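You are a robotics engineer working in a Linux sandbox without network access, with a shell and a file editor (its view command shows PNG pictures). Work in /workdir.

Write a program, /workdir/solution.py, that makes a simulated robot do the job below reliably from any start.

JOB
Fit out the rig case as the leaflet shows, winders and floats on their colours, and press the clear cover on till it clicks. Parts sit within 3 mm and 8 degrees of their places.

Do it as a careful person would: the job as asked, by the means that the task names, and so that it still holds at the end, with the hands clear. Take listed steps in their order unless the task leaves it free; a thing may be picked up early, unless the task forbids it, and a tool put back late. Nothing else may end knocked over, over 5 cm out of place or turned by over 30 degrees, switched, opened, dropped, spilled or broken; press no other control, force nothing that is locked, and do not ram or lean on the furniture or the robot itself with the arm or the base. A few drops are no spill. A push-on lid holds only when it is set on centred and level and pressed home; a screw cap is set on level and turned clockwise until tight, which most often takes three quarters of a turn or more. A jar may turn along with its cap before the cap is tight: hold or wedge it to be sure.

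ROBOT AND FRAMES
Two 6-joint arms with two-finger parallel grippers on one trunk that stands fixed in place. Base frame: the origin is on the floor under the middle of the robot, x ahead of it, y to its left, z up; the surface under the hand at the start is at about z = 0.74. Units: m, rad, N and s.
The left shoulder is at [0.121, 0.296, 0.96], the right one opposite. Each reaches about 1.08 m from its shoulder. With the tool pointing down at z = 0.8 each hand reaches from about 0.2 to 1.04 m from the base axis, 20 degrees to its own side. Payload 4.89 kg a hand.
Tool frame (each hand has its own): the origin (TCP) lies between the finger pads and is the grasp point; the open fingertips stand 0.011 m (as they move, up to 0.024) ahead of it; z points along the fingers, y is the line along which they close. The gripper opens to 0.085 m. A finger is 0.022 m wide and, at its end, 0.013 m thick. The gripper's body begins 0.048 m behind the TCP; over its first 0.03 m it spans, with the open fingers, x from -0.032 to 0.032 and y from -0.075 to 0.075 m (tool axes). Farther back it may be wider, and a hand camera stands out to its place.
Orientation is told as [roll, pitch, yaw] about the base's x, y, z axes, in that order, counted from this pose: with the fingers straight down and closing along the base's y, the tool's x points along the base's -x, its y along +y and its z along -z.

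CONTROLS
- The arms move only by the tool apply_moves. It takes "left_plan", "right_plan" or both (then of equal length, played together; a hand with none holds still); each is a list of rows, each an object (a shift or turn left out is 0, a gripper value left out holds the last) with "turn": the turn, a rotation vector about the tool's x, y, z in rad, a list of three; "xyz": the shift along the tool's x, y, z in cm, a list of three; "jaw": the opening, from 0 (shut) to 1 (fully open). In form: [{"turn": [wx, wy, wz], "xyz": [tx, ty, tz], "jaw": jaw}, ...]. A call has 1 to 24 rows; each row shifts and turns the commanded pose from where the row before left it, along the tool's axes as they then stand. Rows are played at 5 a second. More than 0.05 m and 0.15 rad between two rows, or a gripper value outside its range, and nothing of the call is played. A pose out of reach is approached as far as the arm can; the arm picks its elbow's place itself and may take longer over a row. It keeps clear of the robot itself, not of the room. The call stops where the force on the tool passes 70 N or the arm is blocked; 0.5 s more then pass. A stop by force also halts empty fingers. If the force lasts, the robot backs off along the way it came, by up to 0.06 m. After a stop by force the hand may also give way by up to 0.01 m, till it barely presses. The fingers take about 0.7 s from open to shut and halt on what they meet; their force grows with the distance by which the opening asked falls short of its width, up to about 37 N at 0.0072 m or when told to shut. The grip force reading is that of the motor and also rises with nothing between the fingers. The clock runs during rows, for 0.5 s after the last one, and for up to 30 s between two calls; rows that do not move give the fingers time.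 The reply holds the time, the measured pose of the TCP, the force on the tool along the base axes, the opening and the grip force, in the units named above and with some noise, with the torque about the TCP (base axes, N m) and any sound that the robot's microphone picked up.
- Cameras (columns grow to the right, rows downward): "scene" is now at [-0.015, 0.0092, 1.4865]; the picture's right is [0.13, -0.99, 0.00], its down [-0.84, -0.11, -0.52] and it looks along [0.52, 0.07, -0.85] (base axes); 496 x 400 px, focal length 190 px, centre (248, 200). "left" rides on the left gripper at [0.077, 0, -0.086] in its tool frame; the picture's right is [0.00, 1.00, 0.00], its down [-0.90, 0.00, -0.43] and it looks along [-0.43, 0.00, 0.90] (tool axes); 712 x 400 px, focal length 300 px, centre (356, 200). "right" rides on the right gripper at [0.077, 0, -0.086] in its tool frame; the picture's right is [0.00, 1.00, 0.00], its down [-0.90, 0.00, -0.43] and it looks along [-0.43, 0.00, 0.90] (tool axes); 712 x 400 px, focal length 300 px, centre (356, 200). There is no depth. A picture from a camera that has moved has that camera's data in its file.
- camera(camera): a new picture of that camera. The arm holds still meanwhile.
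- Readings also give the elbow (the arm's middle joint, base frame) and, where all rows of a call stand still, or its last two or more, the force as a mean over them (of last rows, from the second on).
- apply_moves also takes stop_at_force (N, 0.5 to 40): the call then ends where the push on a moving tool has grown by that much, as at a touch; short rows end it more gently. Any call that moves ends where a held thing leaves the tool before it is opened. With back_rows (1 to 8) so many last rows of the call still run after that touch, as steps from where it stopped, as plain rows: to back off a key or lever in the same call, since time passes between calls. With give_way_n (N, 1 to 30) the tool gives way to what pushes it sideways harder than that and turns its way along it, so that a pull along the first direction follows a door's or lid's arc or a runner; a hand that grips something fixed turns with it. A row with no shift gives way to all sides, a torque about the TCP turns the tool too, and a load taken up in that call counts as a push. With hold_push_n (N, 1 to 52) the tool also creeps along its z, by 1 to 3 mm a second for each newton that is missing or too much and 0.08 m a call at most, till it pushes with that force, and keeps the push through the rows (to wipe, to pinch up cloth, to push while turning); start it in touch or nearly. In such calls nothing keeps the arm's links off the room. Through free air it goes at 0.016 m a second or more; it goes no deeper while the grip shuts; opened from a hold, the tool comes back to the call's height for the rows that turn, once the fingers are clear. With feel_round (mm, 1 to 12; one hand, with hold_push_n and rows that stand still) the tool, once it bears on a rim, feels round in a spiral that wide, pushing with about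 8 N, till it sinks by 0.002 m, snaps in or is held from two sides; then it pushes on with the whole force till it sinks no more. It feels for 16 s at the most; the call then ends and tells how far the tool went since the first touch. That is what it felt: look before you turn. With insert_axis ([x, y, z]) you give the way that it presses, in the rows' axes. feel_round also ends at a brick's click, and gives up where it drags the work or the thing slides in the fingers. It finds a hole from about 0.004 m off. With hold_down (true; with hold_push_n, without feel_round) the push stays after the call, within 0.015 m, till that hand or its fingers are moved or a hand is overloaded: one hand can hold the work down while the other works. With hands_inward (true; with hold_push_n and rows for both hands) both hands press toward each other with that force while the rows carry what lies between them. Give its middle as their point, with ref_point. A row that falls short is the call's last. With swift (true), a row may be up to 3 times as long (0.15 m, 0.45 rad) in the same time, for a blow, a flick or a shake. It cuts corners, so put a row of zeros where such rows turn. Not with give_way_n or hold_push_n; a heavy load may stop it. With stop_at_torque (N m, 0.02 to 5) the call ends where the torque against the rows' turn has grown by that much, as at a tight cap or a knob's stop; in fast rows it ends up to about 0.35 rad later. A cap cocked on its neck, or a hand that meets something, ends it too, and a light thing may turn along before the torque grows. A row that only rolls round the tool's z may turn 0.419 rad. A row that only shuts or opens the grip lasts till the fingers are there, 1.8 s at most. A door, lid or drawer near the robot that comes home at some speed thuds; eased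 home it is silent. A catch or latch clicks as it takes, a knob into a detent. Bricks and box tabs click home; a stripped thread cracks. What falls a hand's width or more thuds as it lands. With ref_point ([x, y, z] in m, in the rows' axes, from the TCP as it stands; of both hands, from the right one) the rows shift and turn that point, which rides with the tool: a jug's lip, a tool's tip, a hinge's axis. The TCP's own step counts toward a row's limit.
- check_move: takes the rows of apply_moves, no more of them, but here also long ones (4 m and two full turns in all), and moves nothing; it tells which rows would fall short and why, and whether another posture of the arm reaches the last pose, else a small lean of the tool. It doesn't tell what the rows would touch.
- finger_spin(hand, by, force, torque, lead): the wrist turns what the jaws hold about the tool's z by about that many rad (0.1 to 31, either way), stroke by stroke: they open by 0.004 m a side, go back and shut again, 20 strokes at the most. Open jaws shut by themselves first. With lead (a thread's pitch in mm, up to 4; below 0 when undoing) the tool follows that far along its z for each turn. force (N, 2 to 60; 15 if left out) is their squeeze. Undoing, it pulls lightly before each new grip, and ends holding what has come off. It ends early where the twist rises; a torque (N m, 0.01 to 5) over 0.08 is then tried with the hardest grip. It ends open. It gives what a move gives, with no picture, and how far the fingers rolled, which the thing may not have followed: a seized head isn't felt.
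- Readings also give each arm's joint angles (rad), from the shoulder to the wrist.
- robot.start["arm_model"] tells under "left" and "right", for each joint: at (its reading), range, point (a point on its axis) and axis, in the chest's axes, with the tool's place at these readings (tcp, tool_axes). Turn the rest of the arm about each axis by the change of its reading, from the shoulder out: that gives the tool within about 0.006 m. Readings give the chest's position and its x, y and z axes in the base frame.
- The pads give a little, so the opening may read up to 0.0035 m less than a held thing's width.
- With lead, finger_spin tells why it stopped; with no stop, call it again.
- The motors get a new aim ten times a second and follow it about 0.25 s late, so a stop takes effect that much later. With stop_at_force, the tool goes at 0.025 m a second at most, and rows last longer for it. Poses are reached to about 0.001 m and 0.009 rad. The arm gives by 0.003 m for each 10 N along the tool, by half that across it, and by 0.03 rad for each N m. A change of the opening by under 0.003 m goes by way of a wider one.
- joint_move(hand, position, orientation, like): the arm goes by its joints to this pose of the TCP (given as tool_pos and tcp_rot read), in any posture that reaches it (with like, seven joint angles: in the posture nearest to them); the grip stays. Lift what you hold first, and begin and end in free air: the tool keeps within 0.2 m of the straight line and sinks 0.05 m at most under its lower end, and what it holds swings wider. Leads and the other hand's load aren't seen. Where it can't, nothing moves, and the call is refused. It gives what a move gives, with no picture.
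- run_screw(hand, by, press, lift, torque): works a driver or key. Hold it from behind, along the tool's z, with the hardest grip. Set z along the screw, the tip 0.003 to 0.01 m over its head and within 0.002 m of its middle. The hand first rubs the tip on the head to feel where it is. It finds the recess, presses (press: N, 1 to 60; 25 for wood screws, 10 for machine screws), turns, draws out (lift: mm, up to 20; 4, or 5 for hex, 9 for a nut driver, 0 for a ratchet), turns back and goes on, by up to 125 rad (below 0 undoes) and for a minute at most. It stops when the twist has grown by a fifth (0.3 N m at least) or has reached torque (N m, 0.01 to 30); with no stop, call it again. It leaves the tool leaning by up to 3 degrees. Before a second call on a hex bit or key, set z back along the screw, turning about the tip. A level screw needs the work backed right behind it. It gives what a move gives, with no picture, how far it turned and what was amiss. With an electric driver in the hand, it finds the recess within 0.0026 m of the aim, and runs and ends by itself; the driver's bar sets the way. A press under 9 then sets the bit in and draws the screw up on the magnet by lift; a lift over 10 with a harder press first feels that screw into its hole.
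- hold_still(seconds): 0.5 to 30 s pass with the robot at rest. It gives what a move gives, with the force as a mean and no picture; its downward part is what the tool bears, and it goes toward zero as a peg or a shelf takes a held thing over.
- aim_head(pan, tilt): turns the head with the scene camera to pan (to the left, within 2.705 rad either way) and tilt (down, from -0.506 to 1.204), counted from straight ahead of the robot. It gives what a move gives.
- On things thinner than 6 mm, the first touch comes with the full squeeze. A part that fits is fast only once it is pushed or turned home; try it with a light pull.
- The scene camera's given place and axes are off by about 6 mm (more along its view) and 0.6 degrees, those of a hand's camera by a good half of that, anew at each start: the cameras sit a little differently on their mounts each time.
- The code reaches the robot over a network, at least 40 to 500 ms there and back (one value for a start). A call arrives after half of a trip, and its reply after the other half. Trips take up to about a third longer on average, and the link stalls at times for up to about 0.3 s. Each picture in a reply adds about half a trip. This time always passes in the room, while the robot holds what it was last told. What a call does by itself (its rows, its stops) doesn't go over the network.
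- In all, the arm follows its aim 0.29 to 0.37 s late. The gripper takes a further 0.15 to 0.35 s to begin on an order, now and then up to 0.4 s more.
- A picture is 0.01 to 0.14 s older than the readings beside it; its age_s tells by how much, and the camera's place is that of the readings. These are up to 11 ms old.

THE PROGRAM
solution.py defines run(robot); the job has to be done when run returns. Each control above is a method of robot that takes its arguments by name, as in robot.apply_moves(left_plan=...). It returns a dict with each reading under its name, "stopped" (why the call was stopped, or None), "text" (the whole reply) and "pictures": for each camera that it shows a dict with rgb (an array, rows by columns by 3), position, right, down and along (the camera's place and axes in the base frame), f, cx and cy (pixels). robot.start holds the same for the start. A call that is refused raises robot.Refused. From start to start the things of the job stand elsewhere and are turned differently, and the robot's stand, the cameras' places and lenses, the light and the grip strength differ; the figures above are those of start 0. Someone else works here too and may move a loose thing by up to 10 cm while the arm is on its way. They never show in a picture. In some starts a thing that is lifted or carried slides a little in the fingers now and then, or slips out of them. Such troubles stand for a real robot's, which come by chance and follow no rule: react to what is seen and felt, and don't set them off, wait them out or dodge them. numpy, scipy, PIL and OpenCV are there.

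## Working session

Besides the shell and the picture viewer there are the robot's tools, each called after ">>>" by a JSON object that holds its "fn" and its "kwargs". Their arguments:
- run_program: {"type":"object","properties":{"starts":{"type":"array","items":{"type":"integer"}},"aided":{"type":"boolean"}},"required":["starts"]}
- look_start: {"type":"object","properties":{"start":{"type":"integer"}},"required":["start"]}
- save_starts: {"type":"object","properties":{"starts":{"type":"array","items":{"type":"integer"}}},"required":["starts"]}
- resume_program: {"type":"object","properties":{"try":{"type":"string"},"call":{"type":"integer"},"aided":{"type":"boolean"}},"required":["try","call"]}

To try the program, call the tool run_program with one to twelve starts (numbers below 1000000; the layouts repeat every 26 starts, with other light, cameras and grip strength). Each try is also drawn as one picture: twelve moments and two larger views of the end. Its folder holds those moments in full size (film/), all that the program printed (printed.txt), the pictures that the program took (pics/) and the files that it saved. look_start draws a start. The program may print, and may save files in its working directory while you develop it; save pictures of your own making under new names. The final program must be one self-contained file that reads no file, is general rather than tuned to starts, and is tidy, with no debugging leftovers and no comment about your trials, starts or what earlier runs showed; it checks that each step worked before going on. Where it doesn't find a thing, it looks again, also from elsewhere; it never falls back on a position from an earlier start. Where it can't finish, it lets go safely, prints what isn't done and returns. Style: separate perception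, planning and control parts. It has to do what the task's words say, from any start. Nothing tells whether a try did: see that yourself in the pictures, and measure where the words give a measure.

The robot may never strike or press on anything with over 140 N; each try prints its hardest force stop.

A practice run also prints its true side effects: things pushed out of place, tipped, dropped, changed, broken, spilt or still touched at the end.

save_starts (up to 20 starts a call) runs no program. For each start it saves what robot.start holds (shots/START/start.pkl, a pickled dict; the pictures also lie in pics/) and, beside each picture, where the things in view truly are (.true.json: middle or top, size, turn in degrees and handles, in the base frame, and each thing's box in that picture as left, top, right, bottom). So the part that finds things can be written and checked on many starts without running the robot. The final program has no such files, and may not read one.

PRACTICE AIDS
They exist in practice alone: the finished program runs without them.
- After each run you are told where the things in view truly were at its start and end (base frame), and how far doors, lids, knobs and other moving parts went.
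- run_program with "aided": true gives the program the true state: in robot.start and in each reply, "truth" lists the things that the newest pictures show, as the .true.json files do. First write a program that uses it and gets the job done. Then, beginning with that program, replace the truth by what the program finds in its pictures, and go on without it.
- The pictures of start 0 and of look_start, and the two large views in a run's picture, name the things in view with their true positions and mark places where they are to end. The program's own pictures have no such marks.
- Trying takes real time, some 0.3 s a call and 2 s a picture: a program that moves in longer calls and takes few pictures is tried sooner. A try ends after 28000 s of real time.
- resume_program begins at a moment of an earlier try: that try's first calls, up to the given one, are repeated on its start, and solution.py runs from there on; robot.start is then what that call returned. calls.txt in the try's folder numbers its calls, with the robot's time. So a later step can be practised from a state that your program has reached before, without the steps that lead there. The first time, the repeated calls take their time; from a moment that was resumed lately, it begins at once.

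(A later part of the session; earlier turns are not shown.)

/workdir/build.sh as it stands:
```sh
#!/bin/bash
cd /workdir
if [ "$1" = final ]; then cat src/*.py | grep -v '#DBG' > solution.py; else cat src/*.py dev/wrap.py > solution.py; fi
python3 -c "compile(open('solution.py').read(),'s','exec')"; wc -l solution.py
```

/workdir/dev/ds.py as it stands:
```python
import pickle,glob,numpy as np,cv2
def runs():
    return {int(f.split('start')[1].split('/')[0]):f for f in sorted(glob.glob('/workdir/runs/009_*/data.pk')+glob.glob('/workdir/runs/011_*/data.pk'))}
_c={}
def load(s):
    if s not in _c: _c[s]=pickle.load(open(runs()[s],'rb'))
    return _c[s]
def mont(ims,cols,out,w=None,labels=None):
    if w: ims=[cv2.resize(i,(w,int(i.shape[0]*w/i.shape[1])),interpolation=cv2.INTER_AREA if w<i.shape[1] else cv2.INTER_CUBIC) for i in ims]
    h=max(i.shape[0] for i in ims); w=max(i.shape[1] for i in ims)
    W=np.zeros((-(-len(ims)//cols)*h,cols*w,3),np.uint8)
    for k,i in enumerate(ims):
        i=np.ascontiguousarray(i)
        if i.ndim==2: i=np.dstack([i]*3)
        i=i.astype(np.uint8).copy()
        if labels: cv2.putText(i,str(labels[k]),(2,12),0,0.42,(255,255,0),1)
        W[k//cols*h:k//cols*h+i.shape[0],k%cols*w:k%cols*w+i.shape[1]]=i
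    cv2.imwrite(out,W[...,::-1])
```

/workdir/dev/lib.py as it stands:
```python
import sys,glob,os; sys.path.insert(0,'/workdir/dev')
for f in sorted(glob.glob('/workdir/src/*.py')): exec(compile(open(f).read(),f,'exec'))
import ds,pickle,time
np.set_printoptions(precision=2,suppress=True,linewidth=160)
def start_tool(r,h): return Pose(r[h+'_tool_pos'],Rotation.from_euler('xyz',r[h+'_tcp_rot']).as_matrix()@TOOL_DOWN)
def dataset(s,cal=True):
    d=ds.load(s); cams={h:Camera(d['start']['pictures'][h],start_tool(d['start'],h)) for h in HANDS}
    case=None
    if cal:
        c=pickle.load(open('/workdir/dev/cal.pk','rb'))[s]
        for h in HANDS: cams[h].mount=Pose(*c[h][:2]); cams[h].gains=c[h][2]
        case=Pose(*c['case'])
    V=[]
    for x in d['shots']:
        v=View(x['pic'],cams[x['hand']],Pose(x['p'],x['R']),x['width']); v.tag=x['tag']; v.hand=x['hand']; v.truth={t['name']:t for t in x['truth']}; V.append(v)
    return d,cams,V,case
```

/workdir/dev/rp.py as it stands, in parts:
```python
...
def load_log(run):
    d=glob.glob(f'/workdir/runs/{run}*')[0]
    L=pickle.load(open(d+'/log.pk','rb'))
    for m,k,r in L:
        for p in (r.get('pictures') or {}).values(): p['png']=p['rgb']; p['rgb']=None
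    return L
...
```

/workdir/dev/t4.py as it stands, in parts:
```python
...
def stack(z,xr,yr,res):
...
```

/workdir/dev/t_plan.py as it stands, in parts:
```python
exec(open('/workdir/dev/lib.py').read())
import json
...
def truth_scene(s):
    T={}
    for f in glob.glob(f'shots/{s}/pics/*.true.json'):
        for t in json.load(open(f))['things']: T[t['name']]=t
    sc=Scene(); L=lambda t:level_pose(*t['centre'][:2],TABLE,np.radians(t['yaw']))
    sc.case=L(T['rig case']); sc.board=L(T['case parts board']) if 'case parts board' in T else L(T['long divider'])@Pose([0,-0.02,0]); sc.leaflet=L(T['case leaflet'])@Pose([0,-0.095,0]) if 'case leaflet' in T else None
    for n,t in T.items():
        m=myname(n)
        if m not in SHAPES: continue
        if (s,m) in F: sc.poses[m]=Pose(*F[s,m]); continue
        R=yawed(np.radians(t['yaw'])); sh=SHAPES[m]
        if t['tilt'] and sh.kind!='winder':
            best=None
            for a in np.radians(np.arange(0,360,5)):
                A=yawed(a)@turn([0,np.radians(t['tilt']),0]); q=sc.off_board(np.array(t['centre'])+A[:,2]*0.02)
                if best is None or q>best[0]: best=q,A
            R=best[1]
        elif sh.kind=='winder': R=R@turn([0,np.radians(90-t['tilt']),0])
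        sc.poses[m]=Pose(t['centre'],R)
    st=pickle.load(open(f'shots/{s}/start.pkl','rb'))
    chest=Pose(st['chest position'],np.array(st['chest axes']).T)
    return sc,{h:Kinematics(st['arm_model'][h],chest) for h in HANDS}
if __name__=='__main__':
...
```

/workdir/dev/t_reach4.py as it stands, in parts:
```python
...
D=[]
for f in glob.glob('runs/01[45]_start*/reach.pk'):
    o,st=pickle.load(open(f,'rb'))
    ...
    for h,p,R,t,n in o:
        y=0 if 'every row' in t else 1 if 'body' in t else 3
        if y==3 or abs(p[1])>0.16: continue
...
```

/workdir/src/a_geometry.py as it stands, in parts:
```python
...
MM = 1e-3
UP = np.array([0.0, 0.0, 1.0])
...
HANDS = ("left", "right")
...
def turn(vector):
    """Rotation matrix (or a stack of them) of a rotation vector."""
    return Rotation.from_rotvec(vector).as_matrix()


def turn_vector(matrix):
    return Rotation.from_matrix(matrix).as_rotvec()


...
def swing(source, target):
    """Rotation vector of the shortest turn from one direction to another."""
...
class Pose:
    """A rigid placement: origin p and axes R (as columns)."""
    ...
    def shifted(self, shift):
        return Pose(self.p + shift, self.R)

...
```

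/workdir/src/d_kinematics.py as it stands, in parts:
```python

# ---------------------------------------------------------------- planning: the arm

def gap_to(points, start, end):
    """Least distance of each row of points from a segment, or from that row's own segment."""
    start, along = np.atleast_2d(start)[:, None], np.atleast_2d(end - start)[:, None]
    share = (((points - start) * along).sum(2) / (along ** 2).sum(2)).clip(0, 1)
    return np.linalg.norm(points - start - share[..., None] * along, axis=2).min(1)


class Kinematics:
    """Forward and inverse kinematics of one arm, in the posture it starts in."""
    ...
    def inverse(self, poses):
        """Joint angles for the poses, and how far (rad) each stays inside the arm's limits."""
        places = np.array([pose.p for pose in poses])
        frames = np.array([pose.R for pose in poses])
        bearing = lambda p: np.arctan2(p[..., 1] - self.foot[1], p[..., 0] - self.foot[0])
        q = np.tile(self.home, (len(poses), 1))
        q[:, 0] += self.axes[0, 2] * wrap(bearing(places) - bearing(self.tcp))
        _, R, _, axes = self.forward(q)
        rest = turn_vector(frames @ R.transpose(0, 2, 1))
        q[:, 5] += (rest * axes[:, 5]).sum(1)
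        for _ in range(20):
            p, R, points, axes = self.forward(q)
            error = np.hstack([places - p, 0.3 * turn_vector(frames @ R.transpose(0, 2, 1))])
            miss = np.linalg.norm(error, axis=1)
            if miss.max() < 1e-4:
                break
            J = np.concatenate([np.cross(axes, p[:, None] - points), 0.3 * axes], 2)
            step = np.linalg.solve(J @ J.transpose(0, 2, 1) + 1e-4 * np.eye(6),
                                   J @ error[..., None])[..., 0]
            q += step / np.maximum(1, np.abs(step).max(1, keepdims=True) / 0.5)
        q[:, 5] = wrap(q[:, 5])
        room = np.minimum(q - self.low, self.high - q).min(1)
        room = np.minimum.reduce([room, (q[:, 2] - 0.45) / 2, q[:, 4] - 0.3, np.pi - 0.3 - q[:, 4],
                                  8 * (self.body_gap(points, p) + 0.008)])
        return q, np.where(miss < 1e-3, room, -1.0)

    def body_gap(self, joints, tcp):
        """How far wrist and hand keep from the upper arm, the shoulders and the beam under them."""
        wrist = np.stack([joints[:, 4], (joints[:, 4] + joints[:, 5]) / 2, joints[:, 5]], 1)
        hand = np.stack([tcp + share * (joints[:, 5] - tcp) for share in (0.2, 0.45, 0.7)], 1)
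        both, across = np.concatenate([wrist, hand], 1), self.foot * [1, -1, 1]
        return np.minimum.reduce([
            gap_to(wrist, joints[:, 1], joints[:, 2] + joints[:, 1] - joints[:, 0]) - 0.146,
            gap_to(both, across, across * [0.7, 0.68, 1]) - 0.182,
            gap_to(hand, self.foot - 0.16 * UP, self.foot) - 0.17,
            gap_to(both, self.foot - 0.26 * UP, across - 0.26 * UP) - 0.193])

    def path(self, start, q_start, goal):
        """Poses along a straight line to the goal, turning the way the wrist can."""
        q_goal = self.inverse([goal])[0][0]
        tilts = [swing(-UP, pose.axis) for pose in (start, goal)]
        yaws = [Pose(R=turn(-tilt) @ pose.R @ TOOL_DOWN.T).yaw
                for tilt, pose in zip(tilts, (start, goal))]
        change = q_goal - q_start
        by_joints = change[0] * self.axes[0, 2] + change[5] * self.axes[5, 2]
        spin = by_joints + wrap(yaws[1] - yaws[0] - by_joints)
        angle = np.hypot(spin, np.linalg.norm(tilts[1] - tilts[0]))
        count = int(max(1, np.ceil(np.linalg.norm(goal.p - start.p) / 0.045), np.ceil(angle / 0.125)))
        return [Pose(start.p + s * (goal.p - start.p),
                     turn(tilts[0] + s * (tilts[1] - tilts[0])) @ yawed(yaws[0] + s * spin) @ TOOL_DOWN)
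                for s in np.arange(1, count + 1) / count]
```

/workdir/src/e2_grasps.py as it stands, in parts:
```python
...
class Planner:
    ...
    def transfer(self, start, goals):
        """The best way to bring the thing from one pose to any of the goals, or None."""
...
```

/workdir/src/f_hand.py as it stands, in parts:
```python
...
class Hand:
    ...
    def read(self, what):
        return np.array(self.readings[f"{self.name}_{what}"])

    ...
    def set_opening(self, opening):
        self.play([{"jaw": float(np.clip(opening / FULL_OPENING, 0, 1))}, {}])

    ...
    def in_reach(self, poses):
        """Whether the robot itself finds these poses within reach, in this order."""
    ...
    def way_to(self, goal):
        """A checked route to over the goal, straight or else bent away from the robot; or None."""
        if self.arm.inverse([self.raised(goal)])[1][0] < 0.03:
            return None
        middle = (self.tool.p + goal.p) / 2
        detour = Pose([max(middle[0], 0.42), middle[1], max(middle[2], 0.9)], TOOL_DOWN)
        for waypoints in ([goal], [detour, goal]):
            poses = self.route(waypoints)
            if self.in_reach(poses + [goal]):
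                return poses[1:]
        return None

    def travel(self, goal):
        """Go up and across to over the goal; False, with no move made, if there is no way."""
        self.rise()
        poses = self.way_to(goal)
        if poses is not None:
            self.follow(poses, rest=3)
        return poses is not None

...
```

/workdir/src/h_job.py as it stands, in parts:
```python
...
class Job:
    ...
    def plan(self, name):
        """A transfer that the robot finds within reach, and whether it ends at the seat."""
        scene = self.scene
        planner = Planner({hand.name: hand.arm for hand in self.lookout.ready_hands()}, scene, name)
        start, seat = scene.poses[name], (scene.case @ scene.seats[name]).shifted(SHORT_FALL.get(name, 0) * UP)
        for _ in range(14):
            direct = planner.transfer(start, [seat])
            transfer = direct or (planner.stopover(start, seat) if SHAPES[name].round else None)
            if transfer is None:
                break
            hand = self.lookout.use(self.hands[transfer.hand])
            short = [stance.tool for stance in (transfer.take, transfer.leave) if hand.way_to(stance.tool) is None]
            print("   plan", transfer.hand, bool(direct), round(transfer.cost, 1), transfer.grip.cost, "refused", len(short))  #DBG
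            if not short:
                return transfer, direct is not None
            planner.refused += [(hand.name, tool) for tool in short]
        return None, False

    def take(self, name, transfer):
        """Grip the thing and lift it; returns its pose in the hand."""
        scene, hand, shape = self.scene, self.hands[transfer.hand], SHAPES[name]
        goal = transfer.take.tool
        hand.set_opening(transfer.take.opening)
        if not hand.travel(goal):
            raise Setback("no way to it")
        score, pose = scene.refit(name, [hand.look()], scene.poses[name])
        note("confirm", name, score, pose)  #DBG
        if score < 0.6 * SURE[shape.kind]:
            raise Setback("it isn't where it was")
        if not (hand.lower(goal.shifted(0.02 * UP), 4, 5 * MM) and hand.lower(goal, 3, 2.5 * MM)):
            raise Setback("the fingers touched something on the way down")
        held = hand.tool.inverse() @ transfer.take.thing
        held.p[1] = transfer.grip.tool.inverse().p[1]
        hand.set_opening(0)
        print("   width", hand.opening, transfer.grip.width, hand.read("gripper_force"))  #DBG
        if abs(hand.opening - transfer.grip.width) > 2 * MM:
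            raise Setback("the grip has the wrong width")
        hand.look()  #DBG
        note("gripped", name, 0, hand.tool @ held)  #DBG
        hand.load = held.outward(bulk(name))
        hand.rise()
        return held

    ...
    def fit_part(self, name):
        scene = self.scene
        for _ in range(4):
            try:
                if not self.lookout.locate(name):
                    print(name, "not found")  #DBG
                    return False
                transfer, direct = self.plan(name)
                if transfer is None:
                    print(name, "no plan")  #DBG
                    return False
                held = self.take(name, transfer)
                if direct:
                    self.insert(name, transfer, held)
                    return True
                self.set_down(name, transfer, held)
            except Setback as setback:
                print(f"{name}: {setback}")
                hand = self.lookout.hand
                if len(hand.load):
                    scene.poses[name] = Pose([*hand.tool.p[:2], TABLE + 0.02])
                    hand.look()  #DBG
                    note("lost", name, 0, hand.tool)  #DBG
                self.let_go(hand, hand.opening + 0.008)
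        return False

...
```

```bash
cd /workdir; python3 - <<'EOF'
s=open('src/d_kinematics.py').read()
a=s.index('    def body_gap'); b=s.index('    def path')
s=s[:a]+'''    def body_gap(self, joints, tcp, closing):
        """How far wrist and hand keep from the upper arm, the shoulders and the stand under them."""
        wrist = np.stack([joints[:, 4], (joints[:, 4] + joints[:, 5]) / 2, joints[:, 5]], 1)
        hand = np.stack([tcp + share * (joints[:, 5] - tcp) for share in (0.2, 0.45, 0.7)], 1)
        fingers = np.stack([tcp + 0.035 * closing, tcp - 0.035 * closing], 1)
        both, across = np.concatenate([wrist, hand], 1), self.foot * [1, -1, 1]
        off_stand = lambda points: np.linalg.norm(np.maximum(points[..., ::2] - STAND_EDGE, 0), axis=2).min(1)
        return np.minimum.reduce([
            gap_to(wrist, joints[:, 1], joints[:, 2] + joints[:, 1] - joints[:, 0]) - 0.146,
            gap_to(both, across, across * [0.7, 0.68, 1]) - 0.182,
            gap_to(hand, self.foot - 0.16 * UP, self.foot) - 0.17,
            off_stand(fingers) - 0.035, off_stand(both) - 0.045])

'''+s[b:]
s=s.replace('8 * (self.body_gap(points, p) + 0.008)','8 * (self.body_gap(points, p, R[..., 1]) + 0.008)')
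s=s.replace('''planning: the arm

''','''planning: the arm

STAND_EDGE = np.array([0.14, 0.78])


''')
open('src/d_kinematics.py','w').write(s)
EOF
cat > dev/t_reach5.py <<'EOF'
exec(open('/workdir/dev/lib.py').read())
exec(open('src/d_kinematics.py').read().replace('0.035 * closing','0.05 * closing'))
D=[]
for f in glob.glob('runs/01[45]_start*/reach.pk'):
    o,st=pickle.load(open(f,'rb'))
    chest=Pose(st['chest position'],np.array(st['chest axes']).T)
    K={h:Kinematics(st['arm_model'][h],chest) for h in HANDS}
    for h in HANDS:
        oo=[x for x in o if x[0]==h]; q,room=K[h].inverse([Pose(x[1],x[2]) for x in oo])
        D+=[('every row' not in x[3],r) for x,r in zip(oo,room)]
Y,room=np.array(D).T
for a in np.arange(-0.21,0.45,0.05): k=(room>a)&(room<a+0.05); print(round(a,2),k.sum(),Y[k].mean().round(2))
EOF
python3 dev/t_reach5.py; python3 - <<'EOF'
import pickle
F=pickle.load(open('/workdir/dev/fits.pk','rb'))
for k in [(41,'medium sinker'),(41,'large sinker')]: print(F.pop(k))
pickle.dump(F,open('/workdir/dev/fits.pk','wb'))
EOF
(python3 dev/t_plan.py 14 15 > /tmp/a.txt 2>&1 &  python3 dev/t_plan.py 22 2 6 > /tmp/b.txt 2>&1; wait); cat /tmp/a.txt /tmp/b.txt
```

```text
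-0.21 56 1.0
-0.16 71 1.0
-0.11 137 1.0
-0.06 149 0.99
-0.01 157 0.92
0.04 143 0.44
0.09 151 0.09
0.14 152 0.06
0.19 119 0.06
0.24 94 0.03
0.29 97 0.04
0.34 72 0.0
0.39 62 0.02
0.44 55 0.0
(array([0.20864986, 0.06712666, 0.74911789]), array([[-0.45777192, -0.36800261, -0.80933241],
       [ 0.22080949, -0.92885104,  0.29745407],
       [-0.86121312, -0.04254215,  0.50646039]]))
(array([0.2531597 , 0.39771076, 0.73956088]), array([[-0.02364178, -0.9982012 ,  0.05509475],
       [ 0.03010753,  0.05437425,  0.99806662],
       [-0.99926703,  0.02525484,  0.02876787]]))
14  lon:l3 sho:l4(g0.7) red:l6 ora:l8 yel:l8 gre:l8 blu:l7 tub:l7 sma:l3 med**:l12(g3.0) lar:l5 ora:l5 whi:l7 cov:l6(g0.3) 26s
15  lon:l4 sho:r4 red:r5 ora:r9 yel*:r9(g2.0) gre:l8 blu:l8 tub:l6 sma:- med*:l13(g2.5) lar*:l13(g3.0) ora:l4 whi:l4 cov:l3 28s
22  lon:l3 sho:l5 red:l4 ora:l8 yel:l8 gre:l8 blu*:l13(g4.5) tub:l9 sma:- med:l4 lar:l5 ora:l5 whi:l5 cov:l4 10s
2  lon:l3 sho:l5(g0.3) red:l4 ora:l8 yel:l8 gre:l10 blu:l8 tub:l8 sma:- med:- lar:l5 ora:l7(g0.4) whi:l7(g0.4) cov:l4 5s
6  lon:l3 sho:l5 red:l3 ora:l8 yel:l7 gre:l7 blu:l7 tub:l7 sma:- med:l4 lar:l4 ora:l7(g0.4) whi:l8(g0.4) cov:l5 5s
```

```bash
cd /workdir; python3 - <<'EOF'
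def sub(f,a,b):
    s=open(f).read(); assert s.count(a)==1,(f,a,s.count(a)); open(f,'w').write(s.replace(a,b))
sub('src/h_job.py','''            short = [stance.tool''','''            hand.set_opening(transfer.take.opening)
            short = [stance.tool''')
sub('src/h_job.py','''        hand.set_opening(transfer.take.opening)
        if not hand.travel(goal):''','''        if not hand.travel(goal):''')
sub('src/f_hand.py','''            if self.in_reach(poses + [goal]):''','''            if self.in_reach(poses + [goal.shifted([-2 * MM, 0, -3 * MM])]):''')
sub('src/h_job.py','for _ in range(4):','for _ in range(5):')
EOF
./build.sh
```

```text
1734 solution.py
```

>>> {"fn": "run_program", "kwargs": {"starts": [53,66,69,67], "aided": true}}

```text
start 53: the program ran to its end; ended at 1100 s after 563 calls; force stops 0; side effects: none; picture: runs/016_start53/film.png
truly, at the start (base frame, m): rig case middle [0.363, -0.131, 0.752], turned -87.0 degrees; long divider middle [0.44, 0.245, 0.77], turned -90.0 degrees; short divider middle [0.315, 0.315, 0.77], turned -90.0 degrees; red rig winder middle [0.309, 0.027, 0.748], turned -5.0 degrees; orange rig winder middle [0.558, 0.316, 0.775], turned 36.0 degrees; yellow rig winder middle [0.336, 0.406, 0.775], turned -176.0 degrees; green rig winder middle [0.499, 0.055, 0.767], turned 76.0 degrees; blue rig winder middle [0.244, 0.151, 0.766], turned 172.0 degrees; spare hook tub middle [0.678, 0.347, 0.757], turned -160.0 degrees; medium sinker middle [0.594, 0.414, 0.76], turned 131.0 degrees; large sinker middle [0.302, 0.115, 0.771], turned -57.0 degrees; orange float middle [0.489, 0.156, 0.776], turned 7.0 degrees; white float middle [0.594, 0.144, 0.767], turned 122.0 degrees; clear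 cover middle [0.535, -0.09, 0.782], turned -90.0 degrees; case leaflet middle [0.739, 0.027, 0.873], turned -89.0 degrees; case parts board middle [0.42, 0.245, 0.753], turned -90.0 degrees
truly, at the end (base frame, m): rig case middle [0.362, -0.129, 0.752], turned -87.0 degrees; long divider middle [0.362, -0.128, 0.766], turned -87.0 degrees; short divider middle [0.328, -0.122, 0.763], turned -177.0 degrees; red rig winder middle [0.393, -0.029, 0.771], turned 93.0 degrees; orange rig winder middle [0.394, -0.064, 0.771], turned -87.0 degrees; yellow rig winder middle [0.396, -0.098, 0.771], turned 93.0 degrees; green rig winder middle [0.398, -0.131, 0.771], turned 93.0 degrees; blue rig winder middle [0.401, -0.166, 0.771], turned -87.0 degrees; spare hook tub middle [0.402, -0.213, 0.762], turned 161.0 degrees; small sinker middle [0.319, -0.038, 0.763], turned -85.0 degrees; medium sinker middle [0.32, -0.075, 0.765], turned 70.0 degrees; large sinker middle [0.323, -0.117, 0.787], turned -82.0 degrees; orange float middle [0.326, -0.181, 0.772], turned -65.0 degrees; white float middle [0.327, -0.224, 0.772], turned 94.0 degrees; clear cover middle [0.363, -0.129, 0.797], turned -87.0 degrees
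The rig case is fitted out and closed.

start 66: the program ran to its end; ended at 813 s after 473 calls; force stops 0; side effects: none; picture: runs/016_start66/film.png
truly, at the start (base frame, m): rig case middle [0.295, -0.296, 0.752], turned -79.0 degrees; long divider middle [0.39, 0.045, 0.77], turned -90.0 degrees; short divider middle [0.265, 0.115, 0.77], turned -90.0 degrees; red rig winder middle [0.204, 0.13, 0.766], turned 145.0 degrees; orange rig winder middle [0.562, 0.06, 0.766], turned 37.0 degrees; yellow rig winder middle [0.305, 0.194, 0.775], turned 172.0 degrees; green rig winder middle [0.502, -0.014, 0.775], turned 12.0 degrees; blue rig winder middle [0.563, 0.139, 0.766], turned 82.0 degrees; spare hook tub middle [0.249, 0.039, 0.766], turned 114.0 degrees; small sinker middle [0.506, 0.238, 0.758], turned 112.0 degrees; medium sinker middle [0.314, -0.15, 0.751], turned 174.0 degrees; large sinker middle [0.577, -0.008, 0.762], turned -58.0 degrees; orange float middle [0.565, -0.072, 0.767], turned -77.0 degrees; white float middle [0.181, 0.0, 0.767], turned -24.0 degrees; clear cover middle [0.49, -0.328, 0.782], turned -93.0 degrees; case leaflet middle [0.715, -0.089, 0.873], turned -88.0 degrees
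truly, at the end (base frame, m): rig case middle [0.296, -0.295, 0.752], turned -79.0 degrees; long divider middle [0.296, -0.296, 0.766], turned -79.0 degrees; short divider middle [0.261, -0.3, 0.764], turned -169.0 degrees; red rig winder middle [0.314, -0.194, 0.771], turned 101.0 degrees; orange rig winder middle [0.32, -0.227, 0.771], turned 101.0 degrees; yellow rig winder middle [0.326, -0.261, 0.771], turned 101.0 degrees; green rig winder middle [0.331, -0.293, 0.771], turned 101.0 degrees; blue rig winder middle [0.339, -0.327, 0.771], turned 101.0 degrees; spare hook tub middle [0.346, -0.374, 0.762], turned 159.0 degrees; small sinker middle [0.241, -0.211, 0.763], turned 61.0 degrees; medium sinker middle [0.315, -0.15, 0.751], turned 173.0 degrees; large sinker middle [0.258, -0.288, 0.787], turned -98.0 degrees; orange float middle [0.267, -0.352, 0.772], turned -121.0 degrees; white float middle [0.275, -0.394, 0.772], turned -69.0 degrees; clear cover middle [0.297, -0.296, 0.797], turned -79.0 degrees
tub: the fingers touched something on the way down
medium sinker no plan
Not done: medium sinker

start 69: the program ran to its end; ended at 900 s after 598 calls; force stops 0; side effects: none; picture: runs/016_start69/film.png
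truly, at the start (base frame, m): rig case middle [0.654, -0.256, 0.752], turned -42.0 degrees; long divider middle [0.491, 0.06, 0.77], turned -45.0 degrees; short divider middle [0.354, 0.021, 0.77], turned -45.0 degrees; red rig winder middle [0.336, 0.179, 0.766], turned -78.0 degrees; orange rig winder middle [0.429, -0.124, 0.766], turned 28.0 degrees; yellow rig winder middle [0.433, 0.187, 0.775], turned 149.0 degrees; green rig winder middle [0.476, 0.238, 0.775], turned 50.0 degrees; blue rig winder middle [0.475, 0.024, 0.775], turned 49.0 degrees; spare hook tub middle [0.659, 0.122, 0.757], turned -32.0 degrees; medium sinker middle [0.543, -0.163, 0.749], turned -136.0 degrees; large sinker middle [0.402, -0.074, 0.771], turned 152.0 degrees; orange float middle [0.63, -0.046, 0.767], turned -45.0 degrees; white float middle [0.506, -0.16, 0.761], turned 133.0 degrees; clear cover middle [0.8, -0.11, 0.782], turned -45.0 degrees; yellow beaded hook middle [0.874, -0.482, 0.756], turned -37.0 degrees; blue beaded hook middle [0.946, -0.434, 0.756], turned -51.0 degrees
truly, at the end (base frame, m): rig case middle [0.655, -0.256, 0.752], turned -41.0 degrees; long divider middle [0.655, -0.256, 0.766], turned -41.0 degrees; short divider middle [0.646, -0.294, 0.766], turned -131.0 degrees; red rig winder middle [0.606, -0.165, 0.771], turned -41.0 degrees; orange rig winder middle [0.631, -0.188, 0.771], turned -41.0 degrees; yellow rig winder middle [0.658, -0.21, 0.771], turned 139.0 degrees; green rig winder middle [0.683, -0.232, 0.771], turned 139.0 degrees; blue rig winder middle [0.708, -0.255, 0.771], turned -41.0 degrees; spare hook tub middle [0.744, -0.287, 0.762], turned -24.0 degrees; small sinker middle [0.56, -0.224, 0.763], turned -100.0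 degrees; medium sinker middle [0.543, -0.163, 0.749], turned -136.0 degrees; large sinker middle [0.619, -0.275, 0.767], turned 113.0 degrees; orange float middle [0.667, -0.318, 0.772], turned -109.0 degrees; white float middle [0.699, -0.346, 0.772], turned 155.0 degrees; clear cover middle [0.655, -0.256, 0.794], turned -41.0 degrees
green winder: the right hand was stopped on its way
medium sinker no plan
Not done: medium sinker

start 67: the program ran to its end; ended at 1342 s after 772 calls; force stops 0; side effects: case large is still touched; picture: runs/016_start67/film.png
truly, at the start (base frame, m): rig case middle [0.282, -0.23, 0.752], turned 78.0 degrees; long divider middle [0.39, 0.195, 0.77], turned -90.0 degrees; short divider middle [0.265, 0.265, 0.77], turned -90.0 degrees; red rig winder middle [0.561, 0.008, 0.766], turned 124.0 degrees; orange rig winder middle [0.556, 0.09, 0.766], turned 113.0 degrees; yellow rig winder middle [0.516, 0.328, 0.755], turned -180.0 degrees; green rig winder middle [0.4, 0.35, 0.775], turned -110.0 degrees; blue rig winder middle [0.343, 0.298, 0.775], turned -97.0 degrees; spare hook tub middle [0.278, 0.171, 0.766], turned 23.0 degrees; medium sinker middle [0.206, 0.067, 0.749], turned 86.0 degrees; large sinker middle [0.251, 0.397, 0.751], turned 176.0 degrees; orange float middle [0.35, 0.227, 0.776], turned -76.0 degrees; white float middle [0.416, 0.049, 0.776], turned -43.0 degrees; clear cover middle [0.507, -0.16, 0.782], turned -92.0 degrees; case leaflet middle [0.719, -0.055, 0.873], turned -84.0 degrees
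truly, at the end (base frame, m): rig case middle [0.282, -0.233, 0.752], turned 78.0 degrees; long divider middle [0.282, -0.231, 0.775], turned -102.0 degrees; short divider middle [0.32, -0.223, 0.766], turned 168.0 degrees; red rig winder middle [0.226, -0.319, 0.771], turned 78.0 degrees; orange rig winder middle [0.233, -0.286, 0.771], turned 78.0 degrees; yellow rig winder middle [0.241, -0.253, 0.771], turned 78.0 degrees; green rig winder middle [0.249, -0.22, 0.771], turned -102.0 degrees; blue rig winder middle [0.256, -0.187, 0.771], turned -102.0 degrees; spare hook tub middle [0.266, -0.14, 0.762], turned -4.0 degrees; small sinker middle [0.29, -0.332, 0.769], turned -74.0 degrees; medium sinker middle [0.319, -0.207, 0.754], turned 90.0 degrees; large sinker middle [0.184, -0.114, 0.752], turned 73.0 degrees; orange float middle [0.33, -0.19, 0.772], turned -162.0 degrees; white float middle [0.338, -0.151, 0.772], turned -73.0 degrees; clear cover middle [0.282, -0.233, 0.794], turned -102.0 degrees
medium sinker: the left hand was stopped on its way
medium sinker not found
large sinker: the right hand was stopped on its way
large sinker no plan
cover: the left hand was stopped on its way
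Not done: medium sinker, large sinker
```

```bash
cd /workdir; grep -v "survey\|case case\|held\|confirm" runs/016_start53/log.txt | sed 's/ tilt.*| / | /' | cut -c1-260 | tail -48
```

```text
   width 0.025 0.025 35.6
  [488] gripped orange float 0.00 at [488.8 157.9 778. ] | err [-0.2 -0.1  2. ] true tilt 0 yaw 7.0
   inserted False [-0.53 -1.18  1.82] [-0.3 -0.8  0.9] [-0.01 -0.01 -0.03]
  [499] left orange float 0.00 at [ 326.6 -180.6  773.8] | err [0.6 0.4 1.8] true tilt 0 yaw -65.0
  [505] examine white float 0.78 at [594.8 143.8 768.9] | err [ 0.8 -0.2  1.9] true tilt 0 yaw 122.0
   plan left True 3.6 0.0 refused 0
   width 0.0248 0.025 36.0
  [515] gripped white float 0.00 at [594.6 142.8 768.9] | err [ 0.6 -0.2  1.9] true tilt 1 yaw 122.0
   inserted False [-1.99 -2.44 15.45] [-0.7 -0.3  0.4] [ 0.02 -0.02 -0.03]
  [526] left white float 0.00 at [ 327.5 -223.6  787.5] | err [ 0.5  0.4 15.5] true tilt 6 yaw 94.0
  [532] examine cover 0.55 at [534.9 -89.9 779. ] | err [-0.1  0.1 -3. ] true tilt 0 yaw -90.0
   plan left True 3.4 0.0 refused 0
   width 0.0161 0.016 35.8
  [542] gripped cover 0.00 at [535.2 -89.9 779.2] | err [ 0.2  0.1 -2.8] true tilt 0 yaw -90.0
   inserted False [ 0.71 -0.26 -8.59] [ 0.7  0.6 -2.7] [ 0.01  0.01 -0.01]
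   pressed 15 [ 1.21 -0.36 -8.79] [-1.3  1.2 -1.9] time: 1080.1
left_tool_pos: [0.3627, -0.1273, 0.8461]
left_tcp_rot: [-0.005, -0.004, -1.513]
left_force: [-1.3, 1.2, -1.9]
left_torque: [0.1, 0.11, -0.03]
left_gripper_width: 0.0161
left_gripper_force 0, 1.0]]
head pan, tilt: [0.126, 1.014]
stopped in row 8 (left hand): the force on the tool changed by as much as was asked; the commanded pose now lies on the row's line, as far along as the tool got
  [554] pressed cover 0.00 at [ 362.5 -128.7  794.2] | err [ 0.5  0.3 -2.8] true tilt 1 yaw -87.0
   pressed 25 [ 1.11 -0.76 -9.09] [0.1 0.4 0.5] time: 1084.1
left_tool_pos: [0.3626, -0.1277, 0.8458]
left_tcp_rot: [-0.002, -0.003, -1.515]
left_force: [0.1, 0.4, 0.5]
left_torque: [0.09, 0.16, 0.02]
left_gripper_width: 0.0161
left_gripper_force:  , 1.0]]
head pan, tilt: [0.126, 1.014]
stopped in row 12 (left hand): the force on the tool changed by as much as was asked; the commanded pose now lies on the row's line, as far along as the tool got
  [556] pressed cover 0.00 at [ 362.6 -129.   793.9] | err [ 0.6 -0.  -3.1] true tilt 1 yaw -87.0
   pressed 38 [ 1.71 -0.66 -9.19] [-1.3  0.2  1.8] time: 1089.7
left_tool_pos: [0.3632, -0.1276, 0.8457]
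left_tcp_rot: [-0.004, -0.003, -1.515]
left_force: [-1.3, 0.2, 1.8]
left_torque: [0.04, -0.11, -0.04]
left_gripper_width: 0.0161
left_gripper_forc , 1.0]]
head pan, tilt: [0.126, 1.014]
stopped in row 19 (left hand): the force on the tool changed by as much as was asked; the commanded pose now lies on the row's line, as far along as the tool got
  [558] pressed cover 0.00 at [ 363.1 -128.9  793.8] | err [ 0.1  0.1 -3.2] true tilt 1 yaw -87.0
  [561] left cover 0.00 at [ 363.1 -128.9  793.8] | err [ 0.1  0.1 -3.2] true tilt 1 yaw -87.0
The rig case is fitted out and closed.
 cpu 81
```

```bash
cd /workdir; cat > dev/lg.sh <<'EOF'
#!/bin/bash
# lg.sh run pattern
grep -v "^left_\|^right_\|^head\|^stopped" runs/$1*/log.txt | grep -E "$2" | sed -E 's/ at \[[^]]*\]//; s/ +/ /g; s/true tilt/tt/; s/time: .*//' | cut -c1-${3:-150}
EOF
chmod +x dev/lg.sh; dev/lg.sh 016_start53 "examine|inserted|set down|SOUND|STOP|plan" | head -60; echo; dev/lg.sh 016_start53 "." | grep -A12 "examine large"
```

```text
 [76] examine long divider 0.88 tilt 0.0 yaw -89.8 | err [-0. -0.5 0.7] tt 0 yaw -90.0
 plan left True 3.6 0.0 refused 0
 inserted False [0.49 0.44 0.4 ] [ 0.3 -0.4 1.1] [ 0.01 0.01 -0.01]
 [104] examine short divider 0.74 tilt 0.0 yaw -89.8 | err [ 0. -0.6 0.1] tt 0 yaw -90.0
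 plan right True 3.4 0.0 refused 0
 inserted False [ 0.68 3.54 18.08] [0.6 0. 0.6] [ 0.01 -0.03 0.01]
 [136] examine red winder 0.98 tilt 0.8 yaw 0.2 | err [-0.5 0.5 0.3] tt 90 yaw -5.0
 plan right False 12.0 2.5 refused 0
 set down False [0.13 0.3 0.47]
 [161] examine red winder 0.95 tilt 90.2 yaw -77.4 | err [-0.3 0.2 0.7] tt 150 yaw 90.0
 plan right True 3.4 0 refused 0
 inserted False [-0.35 1.4 1.13] [0.8 0. 0. ] [ 0. -0.01 -0.01]
 [190] examine orange winder 0.03 tilt 90.1 yaw -54.8 | err [-56.5 -30.9 29.9] tt 90 yaw -19.0
 [205] examine orange winder 0.98 tilt 0.3 yaw -5.1 | err [-0.8 -0.1 0.6] tt 90 yaw -19.0
 plan left False 10.7 2.0 refused 0
 set down False [-0.36 0.81 0.19]
 [232] examine orange winder 0.95 tilt 89.9 yaw -22.3 | err [0.3 0.2 0.3] tt 180 yaw -113.0
 plan left True 7.4 0 refused 0
 inserted False [-0.33 0.65 0.71] [-0.7 -0.4 0. ] [ 0.01 -0.02 -0.02]
 [260] examine yellow winder 0.93 tilt 90.0 yaw -85.0 | err [ 0.3 -0.1 0.4] tt 0 yaw -176.0
 plan left True 9.3 0 refused 0
 inserted False [-0.88 -1.21 0.56] [0.9 0.4 1.1] [-0.02 -0.03 0. ]
 [288] examine green winder 0.88 tilt 53.8 yaw 49.1 | err [-0.5 0.8 1.2] tt 47 yaw 77.0
 plan left False 8.4 2.0 refused 0
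 set down False [0.51 0.73 0.38]
 [313] examine green winder 0.98 tilt 90.0 yaw -65.2 | err [-0.6 -0.1 -0. ] tt 30 yaw 111.0
 plan left True 7.4 0 refused 0
 inserted False [-0.56 2.46 0.2 ] [-0.1 -0.5 1. ] [0. 0.04 0. ]
 [340] examine blue winder 0.98 tilt 90.0 yaw 81.8 | err [ 0. -0.1 -0.1] tt 0 yaw 172.0
 plan left True 8.3 0 refused 0
 inserted True [ 0.37 0.75 -1.25] [0.1 0.5 2.7] [0.01 0.04 0.01]
 [367] examine tub 0.85 tilt 0.8 yaw -1.7 | err [ 0.3 0.5 -0.6] tt 0 yaw -160.0
 plan left True 5.7 0.0 refused 0
 inserted False [-0.35 0.05 -0.21] [ 0.2 -0.1 0.7] [0.01 0.01 0.01]
 [396] examine small sinker 0.75 tilt 0.0 yaw 9.4 | err [-0. 0.1 -0. ] tt 0 yaw -121.0
 plan left True 3.5 0.0 refused 0
 inserted True [ 0.02 -1.17 2.4 ] [0. 0.6 0.2] [ 0.02 -0.02 -0.02]
 [423] examine medium sinker 0.64 tilt 0.0 yaw 34.3 | err [-0.4 0.2 -0. ] tt 0 yaw 131.0
 plan left True 3.2 0.0 refused 0
 inserted True [ 0.38 -0.18 0.39] [ 0.1 -0.4 -0.6] [-0.01 0.01 0.02]
 [452] examine large sinker 0.76 tilt 0.0 yaw -2.4 | err [-0.4 0.1 -0. ] tt 0 yaw -57.0
 plan left True 3.5 0.0 refused 0
 inserted False [ 1. -0.31 20.2 ] [ 0.3 -0.8 -0.3] [ 0. 0. -0.01]
 [478] examine orange float 0.83 tilt 0.3 yaw 0.4 | err [-0.5 0.5 1.8] tt 0 yaw 7.0
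 plan left True 3.6 0.0 refused 0
 inserted False [-0.53 -1.18 1.82] [-0.3 -0.8 0.9] [-0.01 -0.01 -0.03]
 [505] examine white float 0.78 tilt 2.2 yaw -13.0 | err [ 0.8 -0.2 1.9] tt 0 yaw 122.0
 plan left True 3.6 0.0 refused 0
 inserted False [-1.99 -2.44 15.45] [-0.7 -0.3 0.4] [ 0.02 -0.02 -0.03]
 [532] examine cover 0.55 tilt 0.0 yaw -89.7 | err [-0.1 0.1 -3. ] tt 0 yaw -90.0
 plan left True 3.4 0.0 refused 0
 inserted False [ 0.71 -0.26 -8.59] [ 0.7 0.6 -2.7] [ 0.01 0.01 -0.01]

 [452] examine large sinker 0.76 tilt 0.0 yaw -2.4 | err [-0.4 0.1 -0. ] tt 0 yaw -57.0
 plan left True 3.5 0.0 refused 0
 [458] confirm large sinker 0.65 tilt 0.0 yaw -19.2 | err [-0.8 0.2 -0. ] tt 0 yaw -57.0
 width 0.0218 0.022 36.2
 [462] gripped large sinker 0.00 tilt 0.5 yaw -32.2 | err [-0.1 -0. 0.1] tt 1 yaw -57.0
 [466] held large sinker 0.00 tilt 0.2 yaw -56.9 | err [0. 0.5 0.8] tt 1 yaw -81.0
 [466] case case 0.58 tilt 0.0 yaw -86.8 | err [ -0.3 0.1 -12. ] tt 0 yaw -87.0
 [468] held large sinker 0.00 tilt 0.2 yaw -56.9 | err [0.2 0.2 0.5] tt 1 yaw -81.0
 [468] case case 0.57 tilt 0.0 yaw -86.9 | err [ -0.3 -0.3 -12. ] tt 0 yaw -87.0
 inserted False [ 1. -0.31 20.2 ] [ 0.3 -0.8 -0.3] [ 0. 0. -0.01]
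 [472] left large sinker 0.00 tilt 0.2 yaw -56.9 | err [-0.1 0.2 0.2] tt 0 yaw -81.0
 [478] examine orange float 0.83 tilt 0.3 yaw 0.4 | err [-0.5 0.5 1.8] tt 0 yaw 7.0
 plan left True 3.6 0.0 refused 0
```

```bash
cd /workdir; grep -A11 "examine short" runs/016_start53/log.txt | cut -c1-170; grep -A11 "examine short" runs/016_start66/log.txt | cut -c1-170;  grep -A11 "examine short" runs/016_start69/log.txt | cut -c1-170 | tail -7
```

```text
  [104] examine short divider 0.74 at [315.  314.4 770.1] tilt 0.0 yaw -89.8 | err [ 0.  -0.6  0.1] true tilt 0 yaw -90.0
   plan right True 3.4 0.0 refused 0
  [112] confirm short divider 0.88 at [314.9 314.6 770.3] tilt 0.0 yaw -90.0 | err [-0.1 -0.4  0.3] true tilt 0 yaw -90.0
   width 0.0042 0.004 31.6
  [117] gripped short divider 0.00 at [313.6 314.4 770.2] tilt 0.0 yaw 90.2 | err [-0.4 -0.6  0.2] true tilt 0 yaw -90.0
  [122] held short divider 0.00 at [ 331.9 -153.4  853.3] tilt 0.4 yaw 3.2 | err [-0.1 -0.4  0.3] true tilt 0 yaw -177.0
  [122] case case 0.93 at [ 363.4 -130.2  740. ] tilt 0.0 yaw -87.4 | err [ -0.6  -0.2 -12. ] true tilt 0 yaw -87.0
  [125] held short divider 0.00 at [ 328.3 -147.4  810.8] tilt 0.2 yaw 2.7 | err [-0.7 -0.4 -0.2] true tilt 0 yaw -178.0
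  [125] case case 0.95 at [ 363.3 -130.4  740. ] tilt 0.0 yaw -87.4 | err [ -0.7  -0.4 -12. ] true tilt 0 yaw -87.0
   inserted False [ 0.68  3.54 18.08] [0.6 0.  0.6] [ 0.01 -0.03  0.01]
  [130] left short divider 0.00 at [ 329.7 -145.9  784.1] tilt 0.2 yaw 2.7 | err [  0.7 -21.9  21.1] true tilt 90 yaw -177.0
  [136] examine red winder 0.98 at [308.5  27.5 748.3] tilt 0.8 yaw 0.2 | err [-0.5  0.5  0.3] true tilt 90 yaw -5.0
  [104] examine short divider 0.60 at [264.9 115.6 770.2] tilt 0.0 yaw -90.1 | err [-0.1  0.6  0.2] true tilt 0 yaw -90.0
   plan left True 4.4 0.6666666666666666 refused 0
  [111] confirm short divider 0.93 at [265.1 114.3 769. ] tilt 0.0 yaw -90.1 | err [ 0.1 -0.7 -1. ] true tilt 0 yaw -90.0
   width 0.004 0.004 17.9
  [115] gripped short divider 0.00 at [265.2 115.6 770.2] tilt 0.1 yaw -90.1 | err [0.2 0.6 0.2] true tilt 0 yaw -90.0
  [119] held short divider 0.00 at [ 266.4 -314.9  854.4] tilt 0.3 yaw -169.2 | err [0.4 0.1 0.4] true tilt 0 yaw -169.0
  [119] case case 0.98 at [ 295.4 -295.4  740. ] tilt 0.0 yaw -79.3 | err [  0.4   0.6 -12. ] true tilt 0 yaw -79.0
  [122] held short divider 0.00 at [ 263.  -322.4  809.7] tilt 0.3 yaw -169.2 | err [ 1.  -0.4  0.7] true tilt 0 yaw -169.0
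  [122] case case 0.94 at [ 295.6 -295.6  740. ] tilt 0.0 yaw -79.3 | err [  0.6   0.4 -12. ] true tilt 0 yaw -79.0
   inserted False [-1.5  -3.99 19.11] [-1.  -0.3  0.6] [0.01 0.07 0.02]
  [126] left short divider 0.00 at [ 263.  -323.2  785.1] tilt 0.2 yaw -169.2 | err [ 1.  -0.2  1.1] true tilt 1 yaw -169.0
  [132] examine red winder 0.94 at [204.4 130.2 765.3] tilt 90.1 yaw 54.2 | err [ 0.4  0.2 -0.7] true tilt 0 yaw 145.0
  [114] held short divider 0.00 at [ 646.1 -293.6  852.8] tilt 0.0 yaw 48.6 | err [ 0.1  0.4 -0.2] true tilt 0 yaw -131.0
  [114] case case 0.98 at [ 654.2 -255.9  740. ] tilt 0.0 yaw -41.5 | err [  0.2   0.1 -12. ] true tilt 0 yaw -42.0
  [117] held short divider 0.00 at [ 644.4 -293.6  809.5] tilt 0.0 yaw 48.6 | err [-0.6 -0.6 -0.5] true tilt 0 yaw -131.0
  [117] case case 0.96 at [ 654.3 -256.   740. ] tilt 0.0 yaw -41.5 | err [  0.3   0.  -12. ] true tilt 0 yaw -42.0
   inserted False [ 0.88  0.58 -0.3 ] [0.1 0.6 1.1] [-0.02 -0.03 -0.03]
  [122] left short divider 0.00 at [ 645.2 -293.2  765.7] tilt 0.1 yaw 48.6 | err [ 0.2 -0.2 -0.3] true tilt 0 yaw -131.0
  [128] examine red winder 0.95 at [336.  178.6 765.9] tilt 90.1 yaw 11.9 | err [ 0.  -0.4 -0.1] true tilt 0 yaw -78.0
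```

```bash
cd /workdir; cat > dev/t_cmd.py <<'EOF'
exec(open('/workdir/dev/rp.py').read())
def trace(run,a,b,h):
    L=load_log(run); prev=None
    for i in range(a,b):
        m,k,r=L[i]
        if m!='apply_moves' or h+'_plan' not in k: continue
        t=start_tool(r,h); rows=k[h+'_plan']
        if prev is not None:
            c=prev
            for w in rows: c=c@Pose(np.array(w.get('xyz',[0,0,0]))/100,turn(w.get('turn',[0,0,0])))
            print(i,len(rows),'G' if 'stop_at_force' in k else ' ','S' if r['stopped'] else ' ','asked',((c.p-prev.p)*1000).round(1),'got',((t.p-prev.p)*1000).round(1),'err',((t.p-c.p)*1000).round(1),'rot',np.degrees(turn_vector(t.R@c.R.T)).round(2),'lean',np.degrees(swing(-UP,t.axis))[:2].round(2))
        prev=t
if __name__=='__main__':
    trace('016_start53',108,131,'right'); print(); trace('016_start66',107,127,'left')
EOF
python3 dev/t_cmd.py
```

```text
113 2     asked [-3.9 -0.5  0. ] got [-3.9 -0.6  0.3] err [-0.  -0.1  0.3] rot [ 0.11 -0.17 -0.2 ] lean [ 0.11 -0.17]
114 9 G   asked [  0.1   0.1 -42.1] got [ -1.9   1.  -44.5] err [-2.   0.9 -2.4] rot [ 0.02  0.43 -0.03] lean [0.11 0.29]
115 9 G   asked [ -0.1   0.  -20. ] got [  0.7   0.1 -19.8] err [0.8 0.1 0.2] rot [0. 0. 0.] lean [0.11 0.29]
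116 2     asked [0. 0. 0.] got [-0.1  0.   0.1] err [-0.1  0.   0.1] rot [0. 0. 0.] lean [0.11 0.29]
118 8     asked [ 0.4 -0.2 81. ] got [-0.6  1.1 79.8] err [-1.   1.3 -1.2] rot [0. 0. 0.] lean [0.11 0.29]
119 2     asked [0. 0. 3.] got [0.3 0.3 3.8] err [0.3 0.3 0.8] rot [0. 0. 0.] lean [0.11 0.29]
121 16     asked [  16.9 -466.6   -0.1] got [  19.3 -470.2   -0.5] err [ 2.4 -3.6 -0.4] rot [-0.27 -0.3   0.28] lean [ 0.02 -0.4 ]
123 2     asked [-2.4  4.   0. ] got [-1.9  5.4  1. ] err [0.5 1.4 1. ] rot [0.11 0.18 0.09] lean [0.4  0.07]
124 9 G   asked [ -0.2  -0.1 -43.4] got [ -1.4   0.5 -43.5] err [-1.2  0.6 -0.1] rot [0.02 0.03 0.01] lean [0.4  0.07]
126 24 G   asked [ -0.2  -0.1 -28.2] got [  1.3   1.5 -26.8] err [1.5 1.6 1.4] rot [ 0.   -0.06 -0.02] lean [0.4  0.02]
127 16 G S asked [ -0.    0.  -18.8] got [0.1 0.  0.1] err [ 0.1 -0.  18.9] rot [-0.    0.06  0.  ] lean [0.4  0.07]
128 2     asked [0. 0. 0.] got [0. 0. 0.] err [0. 0. 0.] rot [0. 0. 0.] lean [0.4  0.07]
129 5     asked [ 0.1 -0.1 46.9] got [-0.9 -2.1 46.2] err [-1.  -2.  -0.7] rot [0. 0. 0.] lean [0.4  0.07]

110 8     asked [-0.1  1.8 -2. ] got [ 0.5  1.5 -1.9] err [ 0.6 -0.3  0.1] rot [-0.06  0.04 -0.04] lean [-0.11  0.11]
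112 8 G   asked [ -0.1  -0.1 -38.6] got [ -0.5  -0.2 -38.2] err [-0.4 -0.1  0.4] rot [ 0.1   0.02 -0.01] lean [0.   0.11]
113 9 G   asked [ -0.   0. -20.] got [  0.9  -0.2 -19.7] err [ 0.9 -0.2  0.3] rot [0. 0. 0.] lean [0.   0.11]
114 2     asked [0. 0. 0.] got [-0.1  0.   0. ] err [-0.1  0.   0. ] rot [-0.11  0.   -0.  ] lean [-0.11  0.11]
116 8     asked [ 0.2  0.2 83.3] got [-1.1  0.1 83.7] err [-1.3 -0.1  0.4] rot [ 0.11 -0.    0.  ] lean [0.   0.11]
118 15     asked [   8.8 -442.9   -0.2] got [  12.1 -438.7    0.5] err [3.3 4.2 0.7] rot [-0.25 -0.03 -0.07] lean [-0.13  0.09]
120 2     asked [-2.2 -4.3  0. ] got [-2.3 -5.6  0.5] err [-0.1 -1.3  0.5] rot [ 0.21 -0.19  0.03] lean [ 0.32 -0.17]
121 9 G   asked [  0.1   0.3 -44.5] got [ -1.3  -2.1 -45.2] err [-1.4 -2.4 -0.7] rot [ 0.03 -0.03  0.  ] lean [ 0.32 -0.17]
123 24 G S asked [  0.3  -0.1 -28.2] got [  0.1  -0.8 -24.6] err [-0.2 -0.7  3.6] rot [-0.02  0.11  0.01] lean [ 0.3  -0.06]
124 2     asked [0. 0. 0.] got [0. 0. 0.] err [0. 0. 0.] rot [0. 0. 0.] lean [ 0.3  -0.06]
125 5     asked [-0.1 -0.1 43.3] got [-0.1  1.4 42.8] err [-0.   1.5 -0.5] rot [0. 0. 0.] lean [ 0.3  -0.06]
```

```bash
cd /workdir; cat > dev/t_cmd2.py <<'EOF'
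exec(open('/workdir/dev/rp.py').read())
from scipy.optimize import least_squares
def stretches(run,h):
    L=load_log(run); cur=[]; c=Pose(); out=[]
    for i,(m,k,r) in enumerate(L):
        if m!='apply_moves' or h+'_plan' not in k: continue
        if r['stopped']:
            out.append(cur); cur=[]; c=Pose(); continue
        for w in k[h+'_plan']: c=c@Pose(np.array(w.get('xyz',[0,0,0]))/100,turn(w.get('turn',[0,0,0])))
        cur.append((i,c,start_tool(r,h),len(k[h+'_plan']),'stop_at_force' in k,np.array(r[h+'_joint angles']),k[h+'_plan']))
    return out+[cur]
def fit(S):
    b=S[0][2]@S[0][1].inverse()
    def res(x):
        o=[]
        for i,c,t,*_ in S:
            p=b@Pose(x[:3],turn(x[3:]))@c; o.append(np.r_[(t.p-p.p)*1000,turn_vector(t.R@p.R.T)*250])
        return np.array(o)
    x=least_squares(lambda x:res(x).ravel(),np.zeros(6),loss='soft_l1').x
    return res(x),b@Pose(x[:3],turn(x[3:]))
if __name__=='__main__':
  for S in stretches('016_start53','right')[:1]:
    E,b=fit(S)
    for s,e in list(zip(S,E))[-36:]: print(s[0],s[3],'G' if s[4] else ' ','cmd',((b@s[1]).p*1000).round(1),'meas',(s[2].p*1000).round(1),'e',e[:3].round(1),np.degrees(e[3:]/250).round(2))
EOF
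python3 dev/t_cmd2.py
```

```text
4 7   cmd [ 554.3 -221.3 1147.5] meas [ 553.  -219.8 1149.5] e [-1.3  1.5  2. ] [-0.15  0.07  0.21]
7 6   cmd [ 455.2 -151.5 1137.3] meas [ 453.3 -149.7 1136.5] e [-1.9  1.8 -0.8] [0.06 0.07 0.23]
10 10   cmd [ 417.9 -128.8  859.2] meas [ 418.9 -129.1  858. ] e [ 1.  -0.3 -1.2] [0.17 0.08 0.19]
13 16   cmd [299.3 -94.3 868.4] meas [298.1 -95.6 867.3] e [-1.2 -1.3 -1.1] [-0.12  0.09  0.19]
16 7   cmd [441.7 -85.3 864.8] meas [440.7 -87.1 864.7] e [-1.  -1.8 -0.1] [-0.07 -0.03  0.09]
19 16   cmd [375.8 -47.5 871.2] meas [374.2 -47.5 870.9] e [-1.6 -0.  -0.3] [-0.23  0.06  0.11]
22 16   cmd [ 443.8 -163.4  864.4] meas [ 443.4 -163.7  865. ] e [-0.4 -0.3  0.6] [-0.06 -0.04  0.42]
25 7   cmd [ 301.8 -153.9  870.4] meas [ 300.8 -155.9  871.4] e [-1. -2.  1.] [-0.12  0.05  0.37]
28 16   cmd [ 399.6 -380.2 1399.9] meas [ 399.9 -380.  1400.1] e [0.3 0.2 0.2] [-0.   -0.06 -0.  ]
107 2   cmd [ 399.6 -380.2 1399.9] meas [ 399.9 -379.8 1400.1] e [0.3 0.4 0.2] [-0.   -0.06 -0.  ]
111 23   cmd [317.3 315.5 857.3] meas [318.9 314.9 859.4] e [ 1.6 -0.6  2.1] [ 0.01 -0.14 -0.01]
113 2   cmd [313.4 315.  857.3] meas [315.  314.3 859.7] e [ 1.6 -0.7  2.4] [ 0.13 -0.31 -0.21]
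114 9 G cmd [313.2 315.  815.2] meas [313.1 315.3 815.2] e [-0.1  0.3 -0. ] [ 0.14  0.12 -0.24]
115 9 G cmd [313.2 315.  795.2] meas [313.8 315.4 795.4] e [0.6 0.4 0.2] [ 0.14  0.12 -0.24]
116 2   cmd [313.2 315.  795.2] meas [313.7 315.4 795.5] e [0.5 0.4 0.3] [ 0.14  0.12 -0.24]
118 8   cmd [313.4 315.1 876.2] meas [313.1 316.5 875.3] e [-0.3  1.4 -0.9] [ 0.14  0.12 -0.24]
119 2   cmd [313.4 315.1 879.2] meas [313.4 316.8 879.1] e [-0.   1.7 -0.1] [ 0.14  0.12 -0.24]
121 16   cmd [ 332.3 -151.4  880.3] meas [ 332.7 -153.4  878.6] e [ 0.4 -2.  -1.7] [-0.13 -0.18  0.04]
123 2   cmd [ 329.9 -147.4  880.3] meas [ 330.8 -148.   879.6] e [ 0.9 -0.6 -0.7] [-0.02  0.    0.13]
124 9 G cmd [ 329.7 -147.6  836.9] meas [ 329.4 -147.5  836.1] e [-0.3  0.1 -0.8] [-0.    0.03  0.14]
126 24 G cmd [ 329.5 -147.6  808.7] meas [ 330.7 -146.   809.3] e [1.2 1.6 0.6] [-0.   -0.03  0.12]
```

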